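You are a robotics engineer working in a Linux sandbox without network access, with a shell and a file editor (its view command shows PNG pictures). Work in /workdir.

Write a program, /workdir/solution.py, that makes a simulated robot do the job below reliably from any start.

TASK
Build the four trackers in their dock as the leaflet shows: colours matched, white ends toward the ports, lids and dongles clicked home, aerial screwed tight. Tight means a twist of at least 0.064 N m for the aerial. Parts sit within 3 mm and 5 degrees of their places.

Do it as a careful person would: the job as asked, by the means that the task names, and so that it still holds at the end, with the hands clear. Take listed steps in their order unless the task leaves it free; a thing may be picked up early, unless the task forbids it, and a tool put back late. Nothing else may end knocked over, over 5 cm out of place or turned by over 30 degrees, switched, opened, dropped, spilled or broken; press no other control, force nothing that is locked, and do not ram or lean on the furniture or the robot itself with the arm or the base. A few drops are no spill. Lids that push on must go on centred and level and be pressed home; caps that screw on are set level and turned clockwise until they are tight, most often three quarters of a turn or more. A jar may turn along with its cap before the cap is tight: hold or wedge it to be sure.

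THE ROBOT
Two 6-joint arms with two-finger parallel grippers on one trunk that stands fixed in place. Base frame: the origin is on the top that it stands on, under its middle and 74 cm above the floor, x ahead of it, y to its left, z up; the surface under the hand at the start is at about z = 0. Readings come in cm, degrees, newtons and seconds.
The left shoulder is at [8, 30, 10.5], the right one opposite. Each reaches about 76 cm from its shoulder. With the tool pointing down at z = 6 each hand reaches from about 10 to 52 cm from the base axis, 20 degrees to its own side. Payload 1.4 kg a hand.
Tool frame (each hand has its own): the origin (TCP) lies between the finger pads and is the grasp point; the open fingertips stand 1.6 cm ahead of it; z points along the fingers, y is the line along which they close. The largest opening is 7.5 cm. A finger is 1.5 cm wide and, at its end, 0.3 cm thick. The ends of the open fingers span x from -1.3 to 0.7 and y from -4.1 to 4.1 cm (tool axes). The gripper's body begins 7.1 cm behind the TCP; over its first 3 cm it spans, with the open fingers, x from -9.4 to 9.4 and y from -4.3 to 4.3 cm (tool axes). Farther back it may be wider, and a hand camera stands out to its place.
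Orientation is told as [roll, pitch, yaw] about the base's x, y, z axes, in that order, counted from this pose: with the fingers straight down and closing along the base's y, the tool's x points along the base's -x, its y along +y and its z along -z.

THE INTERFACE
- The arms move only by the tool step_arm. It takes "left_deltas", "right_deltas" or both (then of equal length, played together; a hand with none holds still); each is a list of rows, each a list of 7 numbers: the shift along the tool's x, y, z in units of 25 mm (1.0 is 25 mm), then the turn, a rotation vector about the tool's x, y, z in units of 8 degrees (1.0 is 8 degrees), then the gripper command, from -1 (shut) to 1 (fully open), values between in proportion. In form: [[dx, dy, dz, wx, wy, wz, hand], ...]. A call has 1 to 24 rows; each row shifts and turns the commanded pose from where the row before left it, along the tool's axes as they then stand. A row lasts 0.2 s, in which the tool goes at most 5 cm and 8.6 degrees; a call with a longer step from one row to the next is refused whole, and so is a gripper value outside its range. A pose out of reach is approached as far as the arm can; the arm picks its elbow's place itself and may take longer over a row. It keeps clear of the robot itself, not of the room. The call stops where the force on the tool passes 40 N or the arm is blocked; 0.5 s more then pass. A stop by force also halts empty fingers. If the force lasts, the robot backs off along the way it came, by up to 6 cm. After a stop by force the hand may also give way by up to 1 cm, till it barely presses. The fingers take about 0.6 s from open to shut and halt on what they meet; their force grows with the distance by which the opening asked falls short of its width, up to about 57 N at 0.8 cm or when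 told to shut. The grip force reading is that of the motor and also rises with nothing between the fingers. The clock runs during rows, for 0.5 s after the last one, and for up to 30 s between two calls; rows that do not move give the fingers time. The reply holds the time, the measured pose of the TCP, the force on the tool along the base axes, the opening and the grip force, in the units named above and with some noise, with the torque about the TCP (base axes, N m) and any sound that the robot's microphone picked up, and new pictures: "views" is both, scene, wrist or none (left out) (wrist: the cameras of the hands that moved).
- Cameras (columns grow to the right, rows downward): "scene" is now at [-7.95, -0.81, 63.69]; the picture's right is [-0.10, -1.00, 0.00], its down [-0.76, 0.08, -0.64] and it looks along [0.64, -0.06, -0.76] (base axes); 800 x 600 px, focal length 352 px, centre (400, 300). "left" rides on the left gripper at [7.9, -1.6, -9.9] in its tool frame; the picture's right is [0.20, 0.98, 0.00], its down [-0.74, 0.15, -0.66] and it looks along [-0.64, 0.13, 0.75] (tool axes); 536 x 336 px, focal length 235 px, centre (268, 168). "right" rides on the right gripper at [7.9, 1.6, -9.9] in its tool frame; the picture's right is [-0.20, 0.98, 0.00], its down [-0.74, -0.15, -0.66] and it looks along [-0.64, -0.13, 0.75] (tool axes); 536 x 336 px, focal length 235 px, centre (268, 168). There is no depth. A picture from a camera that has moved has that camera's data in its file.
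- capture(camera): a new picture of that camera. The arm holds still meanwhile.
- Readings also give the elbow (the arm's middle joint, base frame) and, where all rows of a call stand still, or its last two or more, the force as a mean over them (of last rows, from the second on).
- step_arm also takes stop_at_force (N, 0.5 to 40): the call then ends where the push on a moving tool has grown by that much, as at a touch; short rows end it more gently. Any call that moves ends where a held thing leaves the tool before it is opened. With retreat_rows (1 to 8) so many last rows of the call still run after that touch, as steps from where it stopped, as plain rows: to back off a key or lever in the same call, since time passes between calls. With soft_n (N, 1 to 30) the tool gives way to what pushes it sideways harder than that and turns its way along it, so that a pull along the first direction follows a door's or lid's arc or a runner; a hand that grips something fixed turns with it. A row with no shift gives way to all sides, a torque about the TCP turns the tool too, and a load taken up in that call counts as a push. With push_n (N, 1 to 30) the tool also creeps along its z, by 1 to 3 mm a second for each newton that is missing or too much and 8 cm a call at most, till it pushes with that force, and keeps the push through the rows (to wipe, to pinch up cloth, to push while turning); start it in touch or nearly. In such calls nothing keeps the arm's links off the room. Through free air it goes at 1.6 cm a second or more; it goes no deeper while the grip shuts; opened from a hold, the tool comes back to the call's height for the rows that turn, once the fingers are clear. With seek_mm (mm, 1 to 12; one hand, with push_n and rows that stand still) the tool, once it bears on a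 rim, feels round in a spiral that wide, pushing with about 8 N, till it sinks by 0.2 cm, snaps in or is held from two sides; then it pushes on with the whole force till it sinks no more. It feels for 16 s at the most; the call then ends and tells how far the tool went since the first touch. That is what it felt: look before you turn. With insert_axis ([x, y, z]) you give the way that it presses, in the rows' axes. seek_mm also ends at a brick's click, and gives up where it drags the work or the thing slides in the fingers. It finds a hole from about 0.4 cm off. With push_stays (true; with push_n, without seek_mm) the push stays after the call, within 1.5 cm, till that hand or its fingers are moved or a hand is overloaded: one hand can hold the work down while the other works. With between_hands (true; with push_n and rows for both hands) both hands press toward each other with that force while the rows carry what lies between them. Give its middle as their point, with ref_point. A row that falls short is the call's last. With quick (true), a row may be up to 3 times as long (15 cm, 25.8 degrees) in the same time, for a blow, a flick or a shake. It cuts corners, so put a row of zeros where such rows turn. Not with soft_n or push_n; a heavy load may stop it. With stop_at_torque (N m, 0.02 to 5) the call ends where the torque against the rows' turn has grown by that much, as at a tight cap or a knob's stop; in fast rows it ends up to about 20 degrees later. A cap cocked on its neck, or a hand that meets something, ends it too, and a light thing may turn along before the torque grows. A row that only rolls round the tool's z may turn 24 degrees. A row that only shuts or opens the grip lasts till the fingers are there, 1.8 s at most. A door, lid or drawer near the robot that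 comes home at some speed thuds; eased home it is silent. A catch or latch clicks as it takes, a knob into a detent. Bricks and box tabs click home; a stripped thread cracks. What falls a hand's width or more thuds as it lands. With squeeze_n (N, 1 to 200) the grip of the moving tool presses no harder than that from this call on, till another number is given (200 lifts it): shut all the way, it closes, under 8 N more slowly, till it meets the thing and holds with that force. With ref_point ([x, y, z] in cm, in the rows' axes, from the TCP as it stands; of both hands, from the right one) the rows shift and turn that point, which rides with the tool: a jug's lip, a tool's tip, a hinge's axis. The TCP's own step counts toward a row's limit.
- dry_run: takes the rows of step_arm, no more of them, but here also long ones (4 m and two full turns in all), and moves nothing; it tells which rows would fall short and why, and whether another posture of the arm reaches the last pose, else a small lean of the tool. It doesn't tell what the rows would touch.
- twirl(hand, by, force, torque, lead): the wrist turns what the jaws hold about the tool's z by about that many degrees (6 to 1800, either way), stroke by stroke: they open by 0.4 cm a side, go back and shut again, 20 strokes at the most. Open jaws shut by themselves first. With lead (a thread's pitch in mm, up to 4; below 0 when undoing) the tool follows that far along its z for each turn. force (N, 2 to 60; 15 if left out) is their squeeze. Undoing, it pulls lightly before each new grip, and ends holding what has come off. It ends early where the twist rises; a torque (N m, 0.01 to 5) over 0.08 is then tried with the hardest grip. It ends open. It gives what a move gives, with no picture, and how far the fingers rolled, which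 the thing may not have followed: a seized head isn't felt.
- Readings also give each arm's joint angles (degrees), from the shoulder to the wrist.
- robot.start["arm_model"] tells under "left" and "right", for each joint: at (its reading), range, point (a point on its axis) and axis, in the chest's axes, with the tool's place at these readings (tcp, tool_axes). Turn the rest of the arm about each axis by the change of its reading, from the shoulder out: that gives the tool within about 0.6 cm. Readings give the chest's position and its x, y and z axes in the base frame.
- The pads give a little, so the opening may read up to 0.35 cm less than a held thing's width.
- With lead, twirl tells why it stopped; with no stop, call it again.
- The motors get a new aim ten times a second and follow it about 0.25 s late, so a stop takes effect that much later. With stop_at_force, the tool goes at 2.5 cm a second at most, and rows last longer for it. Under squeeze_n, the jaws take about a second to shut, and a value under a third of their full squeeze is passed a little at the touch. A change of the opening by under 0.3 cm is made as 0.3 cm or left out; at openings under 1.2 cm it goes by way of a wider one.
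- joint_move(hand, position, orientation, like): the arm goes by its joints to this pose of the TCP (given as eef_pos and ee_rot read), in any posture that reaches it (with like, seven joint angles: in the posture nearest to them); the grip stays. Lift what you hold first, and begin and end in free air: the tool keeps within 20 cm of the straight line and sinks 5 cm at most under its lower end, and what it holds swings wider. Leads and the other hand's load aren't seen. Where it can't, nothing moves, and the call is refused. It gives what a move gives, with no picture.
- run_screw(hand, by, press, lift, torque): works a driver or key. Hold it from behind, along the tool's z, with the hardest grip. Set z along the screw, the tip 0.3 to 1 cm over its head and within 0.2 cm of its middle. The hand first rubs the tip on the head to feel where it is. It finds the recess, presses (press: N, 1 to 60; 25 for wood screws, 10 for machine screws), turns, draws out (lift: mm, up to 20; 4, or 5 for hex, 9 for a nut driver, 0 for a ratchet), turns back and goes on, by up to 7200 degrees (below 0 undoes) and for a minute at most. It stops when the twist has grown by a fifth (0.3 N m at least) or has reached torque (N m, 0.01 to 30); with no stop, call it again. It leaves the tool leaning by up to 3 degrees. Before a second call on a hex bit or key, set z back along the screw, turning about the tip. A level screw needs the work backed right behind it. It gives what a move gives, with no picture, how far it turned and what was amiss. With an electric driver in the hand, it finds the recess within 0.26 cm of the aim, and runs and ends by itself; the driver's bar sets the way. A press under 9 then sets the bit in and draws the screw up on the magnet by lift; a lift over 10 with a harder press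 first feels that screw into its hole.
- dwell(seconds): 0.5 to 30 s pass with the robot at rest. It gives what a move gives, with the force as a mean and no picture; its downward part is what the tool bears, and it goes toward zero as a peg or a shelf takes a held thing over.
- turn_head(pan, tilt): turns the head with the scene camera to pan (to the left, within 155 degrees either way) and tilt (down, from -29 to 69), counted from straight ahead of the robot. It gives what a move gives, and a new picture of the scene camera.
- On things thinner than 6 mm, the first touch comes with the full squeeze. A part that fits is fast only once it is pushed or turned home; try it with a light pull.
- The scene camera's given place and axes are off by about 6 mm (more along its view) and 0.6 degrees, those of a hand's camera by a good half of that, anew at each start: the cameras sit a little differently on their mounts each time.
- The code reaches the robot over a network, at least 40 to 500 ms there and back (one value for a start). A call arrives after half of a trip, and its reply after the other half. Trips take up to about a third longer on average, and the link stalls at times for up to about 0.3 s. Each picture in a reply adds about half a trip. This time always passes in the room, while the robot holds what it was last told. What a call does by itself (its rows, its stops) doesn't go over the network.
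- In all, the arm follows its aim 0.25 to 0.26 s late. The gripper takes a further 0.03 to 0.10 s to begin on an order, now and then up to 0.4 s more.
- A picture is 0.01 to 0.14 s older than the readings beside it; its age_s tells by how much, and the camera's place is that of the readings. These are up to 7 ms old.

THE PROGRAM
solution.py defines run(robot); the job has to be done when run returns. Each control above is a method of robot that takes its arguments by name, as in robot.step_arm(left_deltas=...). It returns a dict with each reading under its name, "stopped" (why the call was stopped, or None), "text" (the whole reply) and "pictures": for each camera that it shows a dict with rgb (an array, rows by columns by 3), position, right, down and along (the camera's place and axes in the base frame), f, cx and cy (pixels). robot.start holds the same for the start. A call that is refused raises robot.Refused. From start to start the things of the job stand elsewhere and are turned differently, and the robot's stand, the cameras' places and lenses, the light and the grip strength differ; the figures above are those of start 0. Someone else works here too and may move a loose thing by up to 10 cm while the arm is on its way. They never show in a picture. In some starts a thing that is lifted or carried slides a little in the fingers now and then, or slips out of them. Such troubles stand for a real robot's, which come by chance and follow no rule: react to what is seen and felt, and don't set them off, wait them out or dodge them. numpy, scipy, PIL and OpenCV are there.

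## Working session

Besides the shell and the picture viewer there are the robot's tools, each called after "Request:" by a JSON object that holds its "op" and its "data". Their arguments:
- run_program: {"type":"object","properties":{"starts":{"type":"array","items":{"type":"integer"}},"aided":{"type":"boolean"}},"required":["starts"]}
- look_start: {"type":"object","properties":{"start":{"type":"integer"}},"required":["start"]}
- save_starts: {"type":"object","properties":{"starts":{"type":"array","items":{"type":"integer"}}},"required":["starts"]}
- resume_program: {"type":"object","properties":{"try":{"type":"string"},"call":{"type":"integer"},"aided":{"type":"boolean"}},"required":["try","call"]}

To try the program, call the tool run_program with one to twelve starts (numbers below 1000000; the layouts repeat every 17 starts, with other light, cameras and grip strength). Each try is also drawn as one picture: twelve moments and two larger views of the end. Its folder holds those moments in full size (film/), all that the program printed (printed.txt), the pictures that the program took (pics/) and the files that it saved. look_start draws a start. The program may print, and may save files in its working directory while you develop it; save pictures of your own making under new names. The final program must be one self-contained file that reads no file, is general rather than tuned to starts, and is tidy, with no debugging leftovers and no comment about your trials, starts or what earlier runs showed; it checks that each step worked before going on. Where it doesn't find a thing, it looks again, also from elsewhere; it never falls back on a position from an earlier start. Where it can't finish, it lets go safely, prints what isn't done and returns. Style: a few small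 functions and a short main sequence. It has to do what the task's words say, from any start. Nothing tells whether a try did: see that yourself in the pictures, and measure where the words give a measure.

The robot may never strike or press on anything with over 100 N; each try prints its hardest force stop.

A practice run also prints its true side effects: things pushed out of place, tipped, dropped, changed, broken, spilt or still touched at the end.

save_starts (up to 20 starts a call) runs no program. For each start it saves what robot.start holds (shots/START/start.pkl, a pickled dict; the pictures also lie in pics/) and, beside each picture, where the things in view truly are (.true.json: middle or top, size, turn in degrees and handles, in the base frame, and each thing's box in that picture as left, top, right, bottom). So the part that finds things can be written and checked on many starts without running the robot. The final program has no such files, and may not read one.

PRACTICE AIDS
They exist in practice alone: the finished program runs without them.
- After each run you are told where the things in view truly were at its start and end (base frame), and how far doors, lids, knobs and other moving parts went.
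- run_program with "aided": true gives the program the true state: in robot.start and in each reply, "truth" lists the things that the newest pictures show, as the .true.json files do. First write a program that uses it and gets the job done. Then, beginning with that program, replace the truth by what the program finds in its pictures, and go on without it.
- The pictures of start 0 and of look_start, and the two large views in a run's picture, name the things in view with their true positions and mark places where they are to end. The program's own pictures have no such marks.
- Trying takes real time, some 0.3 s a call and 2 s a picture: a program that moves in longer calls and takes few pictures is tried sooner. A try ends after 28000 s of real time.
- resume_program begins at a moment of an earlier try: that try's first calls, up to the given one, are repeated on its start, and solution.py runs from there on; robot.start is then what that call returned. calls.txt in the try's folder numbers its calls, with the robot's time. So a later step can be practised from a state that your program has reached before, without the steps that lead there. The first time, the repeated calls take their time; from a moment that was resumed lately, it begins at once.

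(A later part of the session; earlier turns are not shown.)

```bash
cd /workdir; ls; cat mk.sh; wc -l src/*
```

```text
Ts.pkl
__pycache__
aer.pkl
arm.py
bund.py
cal1.pkl
cal9.pkl
dev.py
dev2.py
ex.py
ex2.py
geo.py
kin.py
lay.py
mk.sh
mont.py
parts.py
pics
prog.py
runs
shots
solution.py
src
start0
state1.pkl
t1.py
t2.py
t3.py
t4.py
t5.py
t6.py
t7.py
t8.py
tv1.py
v
vis.py
z1.py
z2.py
z3.py
z4.py
z5.py
z6.py
z7.py
#!/bin/bash
cd /workdir && cat src/[1-9]_*.py > prog.py
  177 src/1_geometry.py
  140 src/2_things.py
  303 src/3_vision.py
  620 total
```

```bash
cd /workdir; cat src/1_geometry.py src/2_things.py
```

```text
"""Builds the four trackers in their dock, in the leaflet's order: aerial, shells, batteries, lids, dongles.

Lengths are in cm, angles in degrees, forces in N. Poses are 4x4 matrices in the base frame unless said otherwise.
"""
from itertools import product

import cv2
import numpy as np
from scipy.spatial.transform import Rotation

inv, norm = np.linalg.inv, np.linalg.norm
rng = np.random.default_rng(0)


class Trouble(Exception):
    """A step did not work as planned."""


# ---------------------------------------------------------------- Poses

def shift(x=0., y=0., z=0.):
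    T = np.eye(4)
    T[:3, 3] = x, y, z
    return T


def turn(axis, degrees):
    c, s = np.cos(np.radians(degrees)), np.sin(np.radians(degrees))
    i, j = {'x': (1, 2), 'y': (2, 0), 'z': (0, 1)}[axis]
    T = np.eye(4)
    T[i, i], T[i, j], T[j, i], T[j, j] = c, -s, s, c
    return T


def frame(origin, y, z):
    """The pose with these y and z axes."""
    T = shift(*origin)
    T[:3, :3] = np.c_[np.cross(y, z), y, z]
    return T


def pose(v):
    """The pose of a shift and a rotation vector (radians)."""
    T = shift(*v[:3])
    T[:3, :3] = cv2.Rodrigues(np.array(v[3:], float))[0]
    return T


def vector(T):
    return np.r_[T[:3, 3], Rotation.from_matrix(T[:3, :3]).as_rotvec()]


def apply(T, points):
    return np.asarray(points) @ T[:3, :3].T + T[:3, 3]


def unit(v):
    return v / np.maximum(norm(v, axis=-1, keepdims=True), 1e-9)


def yaw_of(T):
    return np.degrees(np.arctan2(T[1, 0], T[0, 0]))


def apart(A, B):
    """Distance and angle between two poses."""
    v = vector(inv(A) @ B)
    return norm(v[:3]), np.degrees(norm(v[3:]))


def about(point, R):
    return shift(*point) @ R @ shift(*-np.asarray(point, float))


def grid(*axes):
    return np.array(list(product(*axes)), float)


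CORNERS = grid(*[(-1, 1)] * 3)


# ---------------------------------------------------------------- The robot's build

SIDE = {'left': 1, 'right': -1}
UPPER, FORE, BEND = 26.4, np.hypot(24.5, 6), np.degrees(np.arctan2(6, 24.5))
LIMITS = np.array([[-140, -88, BEND + 8, -88, 10, -118], [165, 118, 175, 88, 170, 118]])
STIFFNESS = np.array([80, 80, 80, 10, 10, 10.])  # N m per radian
FRICTION = np.array([.24, .55, .35, .27, .4, .35])  # how far each joint trails its command
PARK = np.array([0, -25, 76, 65, 90, 0.])
DOWN, TIP = turn('y', 180), shift(0, 0, 1.55)
MOUNT = {'left': shift(7.93, -1.655, -9.91) @ turn('x', -10) @ turn('y', -40) @ turn('z', 74.56),
         'right': shift(7.91, 1.655, -9.97) @ turn('x', 10) @ turn('y', -40) @ turn('z', 105.3)}
# A finger's corners in the tool frame, with y counted from its pad.
FINGER = np.array([[.69, .01, 1.547], [.619, .296, 1.481], [.642, .751, -1.172], [.649, 3.061, -6.719],
                   [-.61, -.024, 1.459], [-8.391, .381, -6.885], [.92, .3, -6.7]])


def links(side, q):
    """The frames of the six joints and of the tool."""
    frames = [shift(6, 30 * side, 10.5) @ turn('z', -side * q[0])]
    for offset, axis, angle in (((2, 0, 0), 'y', q[1]), ((0, 0, UPPER), 'y', q[2]), ((-6, 0, 24.5), 'y', q[3]),
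                                ((0, 0, 7.4), 'x', side * (90 - q[4])), ((0, 0, 0), 'z', -side * q[5])):
        step = turn(axis, angle)
        step[:3, 3] = offset
        frames.append(frames[-1] @ step)
    return frames + [frames[-1] @ shift(4.4, 0, 16.63)]


def joints(side, T):
    """The joint angles that give this tool pose; out of reach they break LIMITS."""
    wrist = apply(T, [-4.4, 0, -16.63]) - [6, 30 * side, 10.5]
    swing = np.degrees(np.arctan2(wrist[1], wrist[0]))
    L = turn('z', -swing) @ T
    pitch, lean = np.degrees(np.arctan2(L[0, 2], L[2, 2])) % 360, -np.degrees(np.arcsin(np.clip(L[1, 2], -1, 1)))
    r = np.hypot(*wrist[:2]) - 2 - 7.4 * np.sin(np.radians(pitch))
    z = wrist[2] - 7.4 * np.cos(np.radians(pitch))
    bend = np.arccos(np.clip((r * r + z * z - UPPER ** 2 - FORE ** 2) / (2 * UPPER * FORE), -1, 1))
    shoulder = np.degrees(np.arctan2(r, z) - np.arctan2(FORE * np.sin(bend), UPPER + FORE * np.cos(bend)))
    elbow = np.degrees(bend) + BEND
    roll = yaw_of(turn('x', -lean) @ turn('y', -pitch) @ L)
    return np.array([-side * swing, shoulder, elbow, pitch - shoulder - elbow, 90 - side * lean, -side * roll])


def slack(q):
    return min((q - LIMITS[0]).min(), (LIMITS[1] - q).min())


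def wind_up(side, q, force, point):
    """How far the soft joints must be commanded beyond q to exert a force at a point."""
    F = links(side, q)
    axes = np.array([-side * F[0][:3, 2], F[1][:3, 1], F[2][:3, 1], F[3][:3, 1], -side * F[4][:3, 0], -side * F[5][:3, 2]])
    levers = (point - np.array([f[:3, 3] for f in F[:6]])) / 100
    return np.degrees((axes * np.cross(levers, force)).sum(1) / STIFFNESS)


def hand_balls(name):
    """Balls (x, y, z, radius, direction in which they open) that stand for a shut hand."""
    balls = []
    for z in (1.5, .7, -.2, -1.2, -2.2, -3.1, -4, -4.9, -5.8, -6.7, -9):
        back, thick = max(-8.4, .93 * z - 2), np.interp(-z, [-1.5, 1.17, 6.7], [.3, .75, 3.06])
        for x, y, s in product(np.linspace(back, .65, 2 + int(-back / 1.4)), (0, thick), (1, -1)):
            balls.append([x, s * y, z, np.interp(-z, [-1.5, 7], [.08, .45]), s])
    balls += [[*p, .5, 0] for p in grid(np.linspace(-9.4, 1, 7), np.linspace(-4.3, 4.3, 6), [-7.2])]
    balls += [[*p, .5, 0] for p in grid([-9.4, -4.2, 1], [-4.3, 0, 4.3], [-10])]
    camera = apply(MOUNT[name], [0, 0, -1])
    balls += [[*p, 1.2, 0] for p in np.linspace([-2, 0, -11], camera, 7)] + [[*camera, 2.5, 0]]
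    return np.array(balls + [[-4.4, 0, z, 3.8, 0] for z in (-12, -15, -18)])


def block(T, half, radius=0.):
    """An obstacle: a box, grown by a radius."""
    return np.r_[T[:3, :3].ravel(), T[:3, 3], half, radius]


def capsule(a, b, radius):
    a, b = np.array(a, float), np.array(b, float)
    z = unit(b - a)
    return block(frame((a + b) / 2, unit(np.cross(z, [.6, .8, .01])), z), [0, 0, norm(b - a) / 2], radius)


def distances(points, blocks):
    """From each point to each obstacle, as an array of obstacles by points."""
    local = (points - blocks[:, None, 9:12]) @ blocks[:, :9].reshape(-1, 3, 3)
    return norm(np.maximum(abs(local) - blocks[:, None, 12:15], 0), axis=2) - blocks[:, 15:]


def outline(obstacle):
    """Points whose hull holds an obstacle."""
    corners = CORNERS * obstacle[12:15] @ obstacle[:9].reshape(3, 3).T + obstacle[9:12]
    return (corners[:, None] + obstacle[15] * unit(grid(*[(-1, 0, 1)] * 3))).reshape(-1, 3)


STAND = [capsule([0, 0, 4], [-16, 0, 58], 4.4), capsule([0, 0, 0], [0, 0, 4], 6.2),
         *(capsule([6, 30 * s, 0], [6, 30 * s, 10.5], 6.7) for s in (1, -1)),
         *(block(shift(6, 30 * s, .4), [3.8, 10.2, .5]) for s in (1, -1))]


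# ---------------------------------------------------------------- What the things look like

class Prism:
    """An upright prism with rounded corners: 'solid', a 'hole' in those before it, or 'paint' on them."""

    def __init__(self, kind, colour, centre, half, z0, z1, corner=0.):
        self.kind, self.colour = kind, np.array(colour, float)
        steps = np.linspace(0, np.pi / 2, 6 if corner > .35 else 3)
        angles = (np.arange(4)[:, None] * np.pi / 2 + steps).ravel()
        signs = np.repeat([[1, 1], [-1, 1], [-1, -1], [1, -1]], len(steps), 0)
        ring = centre + signs * (np.array(half) - corner) + corner * np.c_[np.cos(angles), np.sin(angles)]
        ring = ring[norm(ring - np.roll(ring, 1, 0), axis=1) > 1e-6]
        after = np.roll(ring, -1, 0)
        out = unit((after - ring)[:, ::-1] * [1, -1])
        self.normals = np.vstack([np.c_[out, np.zeros(len(out))], [0, 0, 1], [0, 0, -1]])
        self.offsets = np.r_[(out * ring).sum(1), z1, -z0]
        self.lines = [(np.r_[a, z1], np.r_[b, z1]) for a, b in zip(ring, after)]
        if kind != 'paint':
            self.lines += [(np.r_[a, z0], np.r_[b, z0]) for a, b in zip(ring, after)]
            self.lines += [(np.r_[a, z0], np.r_[a, z1]) for a in ring]

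    def span(self, eye, rays):
        """Where rays enter and leave the prism."""
        slope = rays @ self.normals.T
        t = (self.offsets - self.normals @ eye) / np.where(abs(slope) < 1e-9, 1e-9, slope)
        return np.where(slope < 0, t, -1e9).max(1), np.where(slope < 0, 1e9, t).min(1)


class Model:
    def __init__(self, half, *prisms):
        self.half, self.prisms = np.array(half), prisms
        samples = []
        for a, b in (line for prism in prisms for line in prism.lines):
            length = norm(b - a)
            n = int(min(length / .22 + .5, 6 + length))
            samples += [(a + (i + .5) / n * (b - a), (b - a) / length) for i in range(n)]
        self.points, self.tangents = np.array(samples).transpose(1, 0, 2)

    def cast(self, T, eye, rays):
        """The depth and the colour that rays meet."""
        eye, rays = apply(inv(T), eye), rays @ T[:3, :3]
        depth, colour = np.full(len(rays), 1e6), np.ones((len(rays), 3))
        for prism in self.prisms:
            enter, leave = prism.span(eye, rays)
            if prism.kind == 'solid':
                hit = (0 < enter) & (enter < np.minimum(leave, depth))
            else:
                hit = (enter <= depth + 1e-3) & (depth - 1e-3 <= leave)
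            depth[hit] = {'solid': enter, 'hole': leave, 'paint': depth}[prism.kind][hit]
            colour[hit] = prism.colour
        return depth, colour


def paint(colour, centre, half, z, corner=0.):
    return Prism('paint', colour, centre, half, z - .01, z, corner)


def rod(colour, radius, z0, z1):
    return Prism('solid', colour, (0, 0), (radius, radius), z0, z1, radius)


# Colours are relative to the table's.
HUES = {'red': (.72, .14, .14), 'yellow': (1, .8, .14), 'green': (.16, .6, .26), 'blue': (.2, .33, .85)}
WHITE, GREY, BLACK, WOOD = (1.1, 1.12, 1.17), (.62, .68, .78), (.17, .17, .19), (.78, .57, .35)
BAYS = {'red': -10.5, 'yellow': -3.5, 'green': 3.5, 'blue': 10.5}
DOCK_TOP, BAY_Y, PORT_Y = 2.5, -2.2, 4.4


def dock_model():
    """The dock's origin is the middle of its top."""
    prisms = [Prism('solid', GREY, (0, 0), (14.46, 6.485), -DOCK_TOP, 0, .5)]
    for colour, x in BAYS.items():
        prisms += [paint(HUES[colour], (x + s * 1.425, PORT_Y), (.37, 1.195), 0) for s in (-1, 1)]
        prisms += [paint(HUES[colour], (x, -5.9), (2.19, .39), 0), paint(WHITE, (x, 1.345), (.815, .267), 0),
                   Prism('hole', BLACK, (x, PORT_Y), (.625, .254), -1, 0)]
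    return Model((14.46, 6.485, DOCK_TOP), *prisms)


def part_model(kind, colour):
    """A part's origin is the middle of its box; white ends are toward +y, a dongle's plug toward -z."""
    hue = np.array(HUES.get(colour, BLACK))
    if kind == 'shell':
        return Model((2.18, 2.99, .925), Prism('solid', hue, (0, 0), (2.18, 2.99), -.925, .565, .3),
                     Prism('solid', hue, (0, 0), (1.83, 2.66), .565, .925, .2),
                     Prism('hole', hue * .6, (0, -.2), (1.555, 2.07), 0, .925),
                     paint(WHITE, (0, 2.265), (1.225, .3), .925), paint((.08, .28, .13), (0, -.2), (1.19, 1.7), 0))
    if kind == 'battery':
        return Model((1.48, 1.98, .785), Prism('solid', (.25, .26, .3), (0, -.44), (1.48, 1.54), -.785, .785),
                     Prism('solid', (.95, .96, 1), (0, 1.54), (1.48, .44), -.785, .785),
                     paint((.36, .37, .41), (0, -.4), (1.05, .8), .785))
    if kind == 'lid':
        return Model((2.18, 2.98, .705), Prism('solid', BLACK, (0, 0), (2.18, 2.98), -.705, .705, .3),
                     paint((.33, .35, .41), (0, 0), (1.12, 1.12), .705, 1.12), paint(WHITE, (0, 0), (.33, .33), .705, .33))
    if kind == 'dongle':
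        return Model((.885, .56, 2.2), Prism('solid', hue, (0, 0), (.885, .56), -1.1, 2.2, .15),
                     Prism('solid', (.66, .69, .74), (0, 0), (.59, .21), -2.2, -1.1))
    if kind == 'aerial':
        return Model((.76, .76, 4.25), rod((.62, .42, .12), .79, -4.25, -3.25), rod(BLACK, .75, -3.25, .35),
                     rod(BLACK, .5, .35, 2.25), rod(BLACK, .44, 2.25, 4.1))
    return Model((4.65, 7.2, .9), Prism('solid', WOOD, (-2.85, 0), (1.8, 7.2), -.9, .9),
                 Prism('solid', WOOD, (1.8, 0), (2.85, 2), -.9, -.4),
                 *(Prism('hole', BLACK, (-2.85, y), (.65, .28), 0, .9) for y in (-5.4, -1.8, 1.8, 5.4)))


DOCK = dock_model()
STOCK = {('rack', None): 1, ('aerial', None): 1, ('lid', None): 4, ('battery', None): 4,
         **{(kind, colour): 1 for kind in ('shell', 'dongle') for colour in HUES}}
MODELS = {name: part_model(*name) for name in STOCK}
# The leaflet's board (origin: the middle of its foot; y runs up it): patches of ink and of blank paper.
BOARD = turn('x', 60)
INK = np.vstack([grid(np.linspace(-18.5, .5, 8), [28.5]), grid([-17.5, -15, -12.5, 3, 5, 7, 13, 15, 17], [18.7]),
                 grid([-17.5, -15, -12.5, 3, 5.5, 8, 13, 15.5, 18], [5.9])])
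PAPER = np.vstack([grid([5, 9, 13, 17], [28.5]), grid([-17, -13, -7, -3, 3, 7, 13, 17], [1.8, 14.6]),
                   grid([-17, -13, -7, -3, 3, 7, 13, 17], [22.8]), grid([3, 7, 13, 17], [10])])


class Thing:
    def __init__(self, name, T, quality=1.):
        self.name, self.kind, self.model, self.T, self.quality = name, name[0], MODELS[name], T, quality

    def blocks(self, T=None):
        T = self.T if T is None else T
        if self.kind == 'aerial':
            return [block(T @ shift(0, 0, -1.9), [0, 0, 1.9], .78), block(T @ shift(0, 0, 2), [0, 0, 1.8], .5)]
        if self.kind == 'rack':
            return [block(T @ shift(-2.85), [1.8, 7.2, .9]), block(T @ shift(1.8, 0, -.65), [2.85, 2, .25])]
        return [block(T, self.model.half)]


def resting_poses(name, tumbled):
    """The ways in which a thing may lie on the table, before it is turned about the vertical."""
    kind, half = name[0], MODELS[name].half
    upright, on_side = shift(z=half[2]), shift(z=half[0]) @ turn('y', 90)
    if kind == 'dongle':
        return [shift(z=half[1]) @ turn('x', 90), on_side]
    if kind == 'aerial':
        return [shift(z=.6) @ upright] + [on_side] * tumbled
    return [upright] + [upright @ DOWN, on_side, on_side @ DOWN] * (tumbled and kind != 'rack')
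```

```bash
cd /workdir; cat src/3_vision.py; cat tv1.py; cat lay.py
```

```text
# ---------------------------------------------------------------- Fitting a model to a picture

def tone(rgb):
    """Colour with its brightness played down, so that shading counts for less than paint."""
    return rgb - .6 * rgb.mean(-1, keepdims=True)


def tint(rgb):
    """Colour as saturation plus a little log brightness; the table's is zero."""
    light = rgb.mean(-1, keepdims=True)
    return (rgb - light) / (light + .12) + .25 * np.log(light + .05)


def sample(image, uv):
    flat = uv.reshape(-1, uv.shape[-2], 2).astype(np.float32)
    return cv2.remap(image, flat, None, cv2.INTER_LINEAR).reshape(uv.shape[:-1] + image.shape[2:])


class Shot:
    """A picture, balanced on the table's colour, with its camera's pose and a mask of what the robot leaves free."""

    def __init__(self, picture, T, hidden=()):
        self.T, self.f, self.centre = T, picture['f'], np.array([picture['cx'], picture['cy']]) - .5
        rgb = picture['rgb'].astype(np.float32)
        self.free = np.zeros(rgb.shape[:2], np.float32)
        self.free[3:-3, 3:-3] = 1
        self.free = self.without(hidden)
        few = rgb[::4, ::4][self.free[::4, ::4] > 0]
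        pale = few[few.min(1) >= min(.74, np.median(few.min(1) / (few.max(1) + 1))) * few.max(1)]
        self.rgb = rgb / np.median(pale[pale.sum(1) >= np.percentile(pale.sum(1), 55)], 0)
        self.tone = tone(self.rgb)

    def pixels(self, points):
        p = apply(inv(self.T), points)
        return p[..., :2] / np.maximum(p[..., 2:], .5) * self.f + self.centre

    def rays(self, uv):
        return unit(np.c_[(uv - self.centre) / self.f, np.ones(len(uv))]) @ self.T[:3, :3].T

    def without(self, bodies):
        """The free mask, less the hulls of these sets of points."""
        free = self.free.copy()
        for points in bodies:
            points = points[apply(inv(self.T), points)[:, 2] > .5]
            if len(points):
                hull = cv2.convexHull(self.pixels(points).round().astype(np.int32))
                cv2.fillConvexPoly(free, hull, 0)
                cv2.polylines(free, [hull], True, 0, 5)
        return free


def render(scene, eye, rays):
    depth, colour = np.full(len(rays), 1e5), np.ones((len(rays), 3))
    for model, T in scene:
        d, c = model.cast(T, eye, rays)
        colour[d < depth], depth = c[d < depth], np.minimum(d, depth)
    return depth, colour


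def expected_edges(shot, model, T, others):
    """The model's points that should show as edges, their normals in the picture, and the steps in tone there."""
    eye, points = shot.T[:3, 3], apply(T, model.points)
    uv = shot.pixels(points)
    keep = sample(shot.free, uv[None])[0] > .99
    uv, points = uv[keep], points[keep]
    across = unit(shot.pixels(points + .01 * model.tangents[keep] @ T[:3, :3].T) - uv)[:, ::-1] * [1, -1]
    offsets = np.array([-1.4, -.05, .05, 1.4])[:, None, None]
    depth, colour = render([(model, T), *others], eye, shot.rays((uv + offsets * across).reshape(-1, 2)))
    depth, colour = depth.reshape(4, len(uv)), tone(colour).reshape(4, len(uv), 3)
    step = colour[2] - colour[1]
    size = norm(step, axis=1)
    good = ((abs(depth[1:3].min(0) - norm(points - eye, axis=1)) < .08) & (size > .19)
            & (norm(colour[3] - colour[0] - step, axis=1) < .3 * size))
    return points[good], across[good], step[good]


def find_edges(shot, uv, across, step, reach):
    """Looks across each expected edge for its step; gives where that lies, and whether it was found."""
    s = np.arange(-reach - 1.25, reach + 1.26, .25)
    line = uv[:, None] + s[:, None] * across[:, None]
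    profile = sum(sample(shot.tone, line + k * across[:, None, ::-1] * [1, -1]) for k in (-1, 0, 1)) / 3
    change, s, size = profile[:, 8:] - profile[:, :-8], s[4:-4], norm(step, axis=1)
    rise = (change * unit(step)[:, None]).sum(2)
    merit = np.minimum(rise, size[:, None]) + .1 * rise - .5 * np.sqrt(np.maximum((change ** 2).sum(2) - rise ** 2, 0))
    peak = (rise[:, 1:-1] >= rise[:, 2:]) & (rise[:, 1:-1] > rise[:, :-2]) & (sample(shot.free, line)[:, 5:-5] > .99)
    k, i = np.arange(len(uv)), np.where(peak, merit[:, 1:-1] * (1 - .4 * (s[1:-1] / reach) ** 2), -1).argmax(1) + 1
    window = np.clip(i[:, None] + np.arange(-4, 5), 0, len(s) - 1)
    weight = np.maximum(rise[k[:, None], window] - .6 * rise[k, i][:, None], 1e-9)
    offset = (weight * s[window]).sum(1) / weight.sum(1)
    return uv + offset[:, None] * across, peak[k, i - 1] & (merit[k, i] > .02 + .12 * size)


def sweep(shot, edges, pivot, spread):
    """Tries many random moves about a pivot, ever finer; gives the pivot's pose that meets the edges best."""
    points, across, step = (a[::1 + len(a) // 150] for a in edges)
    points, best = apply(inv(pivot), points), np.zeros(6)
    for scale, gap, count in ((1.2, 3.5, 2000), (.35, 2.2, 700), (.12, 1.5, 300)):
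        moves = np.vstack([best, best + scale * spread * rng.normal(size=(count, 6))])
        moved = points @ Rotation.from_rotvec(moves[:, 3:]).as_matrix().transpose(0, 2, 1) + moves[:, None, :3]
        uv = shot.pixels(apply(pivot, moved))
        change = sample(shot.tone, uv + gap * across) - sample(shot.tone, uv - gap * across)
        merit = np.maximum(1 - norm(change - .85 * step, axis=2) / norm(step, axis=1), 0) * sample(shot.free, uv)
        best = moves[(merit.mean(1) - .002 * ((moves / spread) ** 2).sum(1)).argmax()]
    return pivot @ pose(best)


def fit(shot, edges_at, T, spread, pivot=None):
    """Fits a pose to the edges in a picture. It may stray from T by about `spread`, along and about the pivot's axes.

    Gives the pose, the share of edges that agree, and the information about the pivot's pose.
    """
    prior, spread = shift(*T[:3, 3]) if pivot is None else pivot, np.r_[spread[:3], np.radians(spread[3:])]
    pivot, offset = prior, inv(prior) @ T
    for reach in (0, 3.5, 2, 1.5):
        edges = edges_at(pivot @ offset)
        if len(edges[0]) < 6:
            return T, 0., np.zeros((6, 6))
        if not reach:
            pivot = sweep(shot, edges, pivot, spread)
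            continue
        points, across = apply(inv(pivot), edges[0]), edges[1]
        target, found = find_edges(shot, shot.pixels(edges[0]), across, edges[2], reach)
        for scale in np.geomspace(reach / 2, max(.4, reach / 6), 5):
            to_camera = inv(shot.T) @ pivot
            p = apply(to_camera, points)
            miss = ((shot.pixels(apply(pivot, points)) - target) * across).sum(1)
            pull = np.c_[across, -(across * p[:, :2]).sum(1) / p[:, 2]] * shot.f / p[:, 2:] @ to_camera[:3, :3]
            J = np.c_[pull, np.cross(points, pull)]
            weight = found / (1 + (miss / scale) ** 2) ** 2 / (2 * scale) ** 2
            information = J.T * weight @ J
            gradient = J.T @ (weight * miss) + vector(inv(prior) @ pivot) / spread ** 2
            pivot = pivot @ pose(-np.linalg.solve(information + np.diag(spread ** -2), gradient))
    return pivot @ offset, np.mean(found & (abs(miss) < .8)), information


def fit_model(shot, model, T, spread, others=(), pivot=None):
    return fit(shot, lambda T: expected_edges(shot, model, T, others), T, spread, pivot)


def camera_mount(picture, name):
    """The hand camera's pose on the tool, from the outline of the open fingers."""
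    shot = Shot(picture, np.eye(4))
    lines = [(1, 2, .1, .9, 8), (2, 3, .1, .55, 8), (4, 0, .3, .7, 3), (5, 4, .4, .94, 12), (0, 1, .5, .5, 1)]
    points, tangents = np.array([((FINGER[a] + t * (FINGER[b] - FINGER[a]) + [0, 3.75, 0]) * [1, s, 1],
                                  (FINGER[b] - FINGER[a]) * [s, 1, s])
                                 for s in (-1, 1) for a, b, *span in lines for t in np.linspace(*span)]).transpose(1, 0, 2)

    def edges_at(T):
        across = unit(shot.pixels(apply(T, points + .01 * tangents)) - shot.pixels(apply(T, points)))[:, ::-1] * [1, -1]
        return apply(T, points), across, np.full((len(points), 3), .25)
    T, quality, _ = fit(shot, edges_at, inv(MOUNT[name]), [.2, .2, .45, .18, .18, .18], np.eye(4))
    return inv(T), quality


# ---------------------------------------------------------------- Finding things anywhere in a picture

CELL = .2
PLAN = np.stack(np.meshgrid(np.arange(-26, 82, CELL), np.arange(-86, 86, CELL), [0.], indexing='ij'), -1)[:, :, 0]
PALETTE = {**HUES, 'wood': WOOD, 'dark': (.22, .22, .25), 'table': (1, 1, 1), 'shade': (.62, .62, .62), 'tan': (1, .88, .7)}


class PlanView:
    """A picture laid flat on a level plane, with each cell named after the nearest colour of the palette."""

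    def __init__(self, shot, height, hidden=(), reach=110):
        self.shot, self.points = shot, PLAN + [0, 0, height]
        uv = shot.pixels(self.points)
        self.free = (sample(shot.without(hidden), uv) > .99) & (norm(self.points - shot.T[:3, 3], axis=2) < reach)
        self.tint, self.label = np.zeros(PLAN.shape, np.float32), np.full(PLAN.shape[:2], -1)
        self.tint[self.free] = seen = tint(sample(shot.rgb, uv)[self.free])
        shades = tint(np.array(list(PALETTE.values())))
        self.label[self.free] = ((shades ** 2).sum(1) - 2 * seen @ shades.T).argmin(1)

    def blobs(self, colour, least, most):
        """The cells of each patch of a colour whose area lies between these bounds."""
        mask = cv2.morphologyEx(np.uint8(self.label == list(PALETTE).index(colour)), cv2.MORPH_OPEN, np.ones((2, 2)))
        _, index, stats, _ = cv2.connectedComponentsWithStats(mask)
        return [np.argwhere(index[i:i + h, j:j + w] == n) + [i, j]
                for n, (j, i, w, h, area) in enumerate(stats) if n and least < area * CELL ** 2 < most]

    def draw(self, model, T, border=1):
        """How a model would show: the first cell of its window, which cells it covers, and their tints."""
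        eye, corners = self.shot.T[:3, 3], apply(T, CORNERS * model.half)
        flat = eye + (corners - eye) * ((self.points[0, 0, 2] - eye[2]) / np.minimum(corners[:, 2:] - eye[2], -3))
        cells = np.clip((flat - PLAN[0, 0])[:, :2] / CELL, border, np.array(PLAN.shape[:2]) - border - 2).astype(int)
        first, last = cells.min(0) - border, cells.max(0) + border + 2
        points = self.points[first[0]:last[0], first[1]:last[1]]
        depth, colour = model.cast(T, eye, unit(points.reshape(-1, 3) - eye))
        covered = (depth < 1e5).reshape(points.shape[:2])
        return first, covered, tint(colour * .9).reshape(points.shape) * covered[..., None]

    def window(self, first, size):
        return slice(first[0], first[0] + size[0]), slice(first[1], first[1] + size[1])

    def background(self, window):
        bare = self.tint[window][self.label[window] > list(PALETTE).index('dark')]
        return np.median(bare, 0) if len(bare) else np.zeros(3)

    def match(self, model, T, cells):
        """Slides a model over a patch: gives how much of the picture it explains at best, and its pose there."""
        first, covered, tints = self.draw(model, T)
        play = np.maximum((np.ptp(cells, axis=0) - covered.shape) // 2, 0) + 9
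        start = np.maximum(first - play, 0)
        window = self.window(start, covered.shape + 2 * play)
        picture = np.dstack([self.tint[window] - self.background(window), np.ones_like(self.free[window])])
        template = np.dstack([2 * tints, -(tints ** 2).sum(2)])
        gain = cv2.matchTemplate(np.float32(picture * self.free[window][..., None]), np.float32(template), cv2.TM_CCORR)
        best = np.unravel_index(gain.argmax(), gain.shape)
        return gain.max(), shift(*(start + best - first) * CELL) @ T

    def likeness(self, model, T):
        """How well a model explains its place and the bare table round it, and the share of it that is in view."""
        first, covered, tints = self.draw(model, T, 5)
        window = self.window(first, covered.shape)
        error = np.minimum(norm(self.tint[window] - self.background(window) - tints, axis=2) / .5, 1) ** 2
        near, far = (cv2.dilate(np.uint8(covered), np.ones((n, n))) > 0 for n in (3, 9))
        inside, ring = covered & self.free[window], far & ~near & self.free[window]
        if not inside.any() or not ring.any():
            return 0., 0.
        return 1 - error[inside].mean() - 1.5 * error[ring].mean(), inside.sum() / covered.sum()

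    def erase(self, model, T):
        first, covered, _ = self.draw(model, T, 3)
        window, near = self.window(first, covered.shape), cv2.dilate(np.uint8(covered), np.ones((5, 5))) > 0
        self.free[window][near], self.label[window][near] = False, -1


def explain(view, cells, names, tumbled):
    """The thing, out of these, that explains a patch best."""
    eye, middle = view.shot.T[:3, 3], view.points[tuple(cells.T)].mean(0)
    found = []
    for name in names:
        for rest in resting_poses(name, tumbled):
            place = eye + (middle - eye) * (rest[2, 3] - eye[2]) / (middle[2] - eye[2])
            yaws = [0] if name[0] == 'aerial' and rest[2, 2] > .9 else range(0, 180 if name[0] == 'lid' else 360, 15)
            tries = [view.match(MODELS[name], shift(*place[:2]) @ turn('z', yaw) @ rest, cells) for yaw in yaws]
            found.append((*max(tries, key=lambda t: t[0]), name))
    things, best = [], max(gain for gain, _, _ in found)
    for gain, T, name in found:
        if gain > .85 * best:
            T = fit_model(view.shot, MODELS[name], T, [.25, .25, .12, .7, .7, 5])[0]
            for T in [T] + [about(apply(T, [0, 0, .55]), turn('z', 180)) @ T] * (name[0] == 'dongle'):
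                likeness, share = view.likeness(MODELS[name], T)
                things.append(Thing(name, T, likeness * min(1, .3 + share) - .3 * (1 - gain / best)))
    return max(things, key=lambda thing: thing.quality, default=None)


def find_things(view, tumbled=False):
    """The loose things on the table. Each one found is taken out of the view."""
    searches = [('wood', 12, 110, [('rack', None)])]
    searches += [(colour, 7, 60, [('shell', colour), ('dongle', colour)]) for colour in HUES]
    searches += [('dark', 4, 110, [('lid', None), ('battery', None), ('aerial', None)])] * 2
    searches += [(colour, 1.5, 14, [('dongle', colour)]) for colour in HUES]
    things, tried = [], set()
    for colour, least, most, names in searches:
        for cells in view.blobs(colour, least, most):
            if (key := (*cells[0], len(cells))) not in tried and view.free[tuple(cells.T)].mean() > .6:
                tried.add(key)
                thing = explain(view, cells, names, tumbled)
                if thing and thing.quality > .4:
                    things.append(thing)
                    view.erase(thing.model, thing.T)
    return things


def find_dock(shot):
    """Takes each coloured patch for one of the dock's marks, at every heading. Gives a pose and its merit."""
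    view = PlanView(shot, DOCK_TOP)
    marks = {colour: [(x, -5.9), (x - 1.425, PORT_Y), (x + 1.425, PORT_Y)] for colour, x in BAYS.items()}
    probes = [(p, HUES[colour]) for colour in BAYS for p in marks[colour] + [(BAYS[colour] + s, -5.9) for s in (-1.4, 1.4)]]
    probes += [(p, GREY) for p in product((-13.6, -7, 0, 7, 13.6), (-5.7, 2))]
    points, wanted = np.array([p for p, _ in probes]), tint(np.array([c for _, c in probes]))
    turns = np.array([turn('z', yaw)[:2, :2].T for yaw in np.arange(0, 360, 1.5)])
    best = np.eye(4), 0.
    for colour in BAYS:
        for cells, mark in product(view.blobs(colour, .6, 8), marks[colour]):
            middle = PLAN[tuple(cells.T)].mean(0)[:2]
            seen = sample(view.tint, (((points - mark) @ turns + middle - PLAN[0, 0, :2]) / CELL)[..., ::-1])
            merit = np.exp(-(norm(seen - wanted, axis=2) / .4) ** 2).mean(1)
            if merit.max() > best[1]:
                best = shift(*middle, DOCK_TOP) @ turn('z', 1.5 * merit.argmax()) @ shift(*-np.array(mark)), merit.max()
    return best


def find_leaflet(shot):
    """Searches for the leaflet's pattern of ink. Gives the pose of its foot (y points away) and its merit."""
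    light = cv2.GaussianBlur(np.log(shot.rgb.mean(2) + .1), (0, 0), 2.5)
    points = apply(BOARD, np.pad(np.vstack([INK, PAPER]), ((0, 0), (0, 1))))
    pattern = unit(np.r_[np.full(len(INK), -1 / len(INK)), np.full(len(PAPER), 1 / len(PAPER))])
    tries = grid(np.arange(14, 68, 1.5), np.arange(-48, 48, 1.5), np.arange(-156, -23, 4))
    for step in (.5, .15, 0):
        merit = np.zeros(len(tries))
        for yaw in np.unique(tries[:, 2]):
            these = tries[:, 2] == yaw
            uv = shot.pixels(apply(turn('z', yaw), points) + (tries[these] * [1, 1, 0])[:, None])
            seen, free = sample(light, uv), sample(shot.free, uv)
            seen = (seen - (seen * free).sum(1, keepdims=True) / (free.sum(1, keepdims=True) + 1e-6)) * free
            merit[these] = seen @ pattern / np.hypot(norm(seen, axis=1), .4)
        best = tries[merit.argmax()]
        tries = best + grid(*[range(-5, 6)] * 3) * [step, step, 2.5 * step]
    return shift(*best[:2]) @ turn('z', best[2]), merit.max()


import time,sys
from prog import *
from lay import *
from kin import camT
def robot_hulls(r):
    H=[outline(b) for b in STAND]
    for h,s in SIDE.items():
        F=links(s,np.delete(r[h+'_joint angles'],2)); P=[f[:3,3] for f in F]
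        H+=[outline(capsule(P[1],P[2],5)),outline(capsule(apply(F[2],[-4,0,0]),P[3],6)),outline(capsule(P[3],apply(F[6],[-4,0,-9]),6)),outline(block(F[6]@shift(0,0,-5),[9.5,7,7],1))]
    return H
def shot_of(r): p=r['pictures']['scene']; return Shot(p,camT(p),robot_hulls(r))
if __name__=='__main__':
  for s in range(17):
    V=views(s); th=truths(s); t0=time.time(); sh=[shot_of(V[i]) for i in (4,5,6)]
    D=[find_dock(x) for x in sh]; t1=time.time(); L=[find_leaflet(x) for x in sh]; t2=time.time()
    d=[t for t in th if 'dock' in t['name']][0]; W=shift(*d['centre'][:2],2.5)@turn('z',d['yaw'])
    k=np.argmax([m for _,m in D]); T,q,_=fit_model(sh[k],DOCK,D[k][0],[.5,.5,.6,.6,.6,1.5])
    l=max(L,key=lambda x:x[1])[0]@shift(0,9.65); lt=[(t['centre'][:2],t['yaw']) for t in th if t['name']=='leaflet']
    M=[camera_mount(V[0]['pictures'][h],h) for h in SIDE]
    print(s,np.round([m for _,m in D],2),np.round(apart(W,T),1),round(q,2),'leaf',np.round([m for _,m in L],2),l[:2,3].round(1),round(yaw_of(l)),lt,'mount',[(round(m[1],2),round(apart(MOUNT[h],m[0])[0],2)) for h,m in zip(SIDE,M)],'%.1f %.1f'%(t1-t0,t2-t1))
import pickle,numpy as np
def views(s): return pickle.load(open(f'/workdir/runs/0{27 if s<9 else 28}_start{s}/views.pkl','rb'))
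def truths(s):
    th={}
    for r in views(s):
        for t in r['truth']: th.setdefault((t['name'],round(t['centre'][0]),round(t['centre'][1])),t)
    return list(th.values())
```

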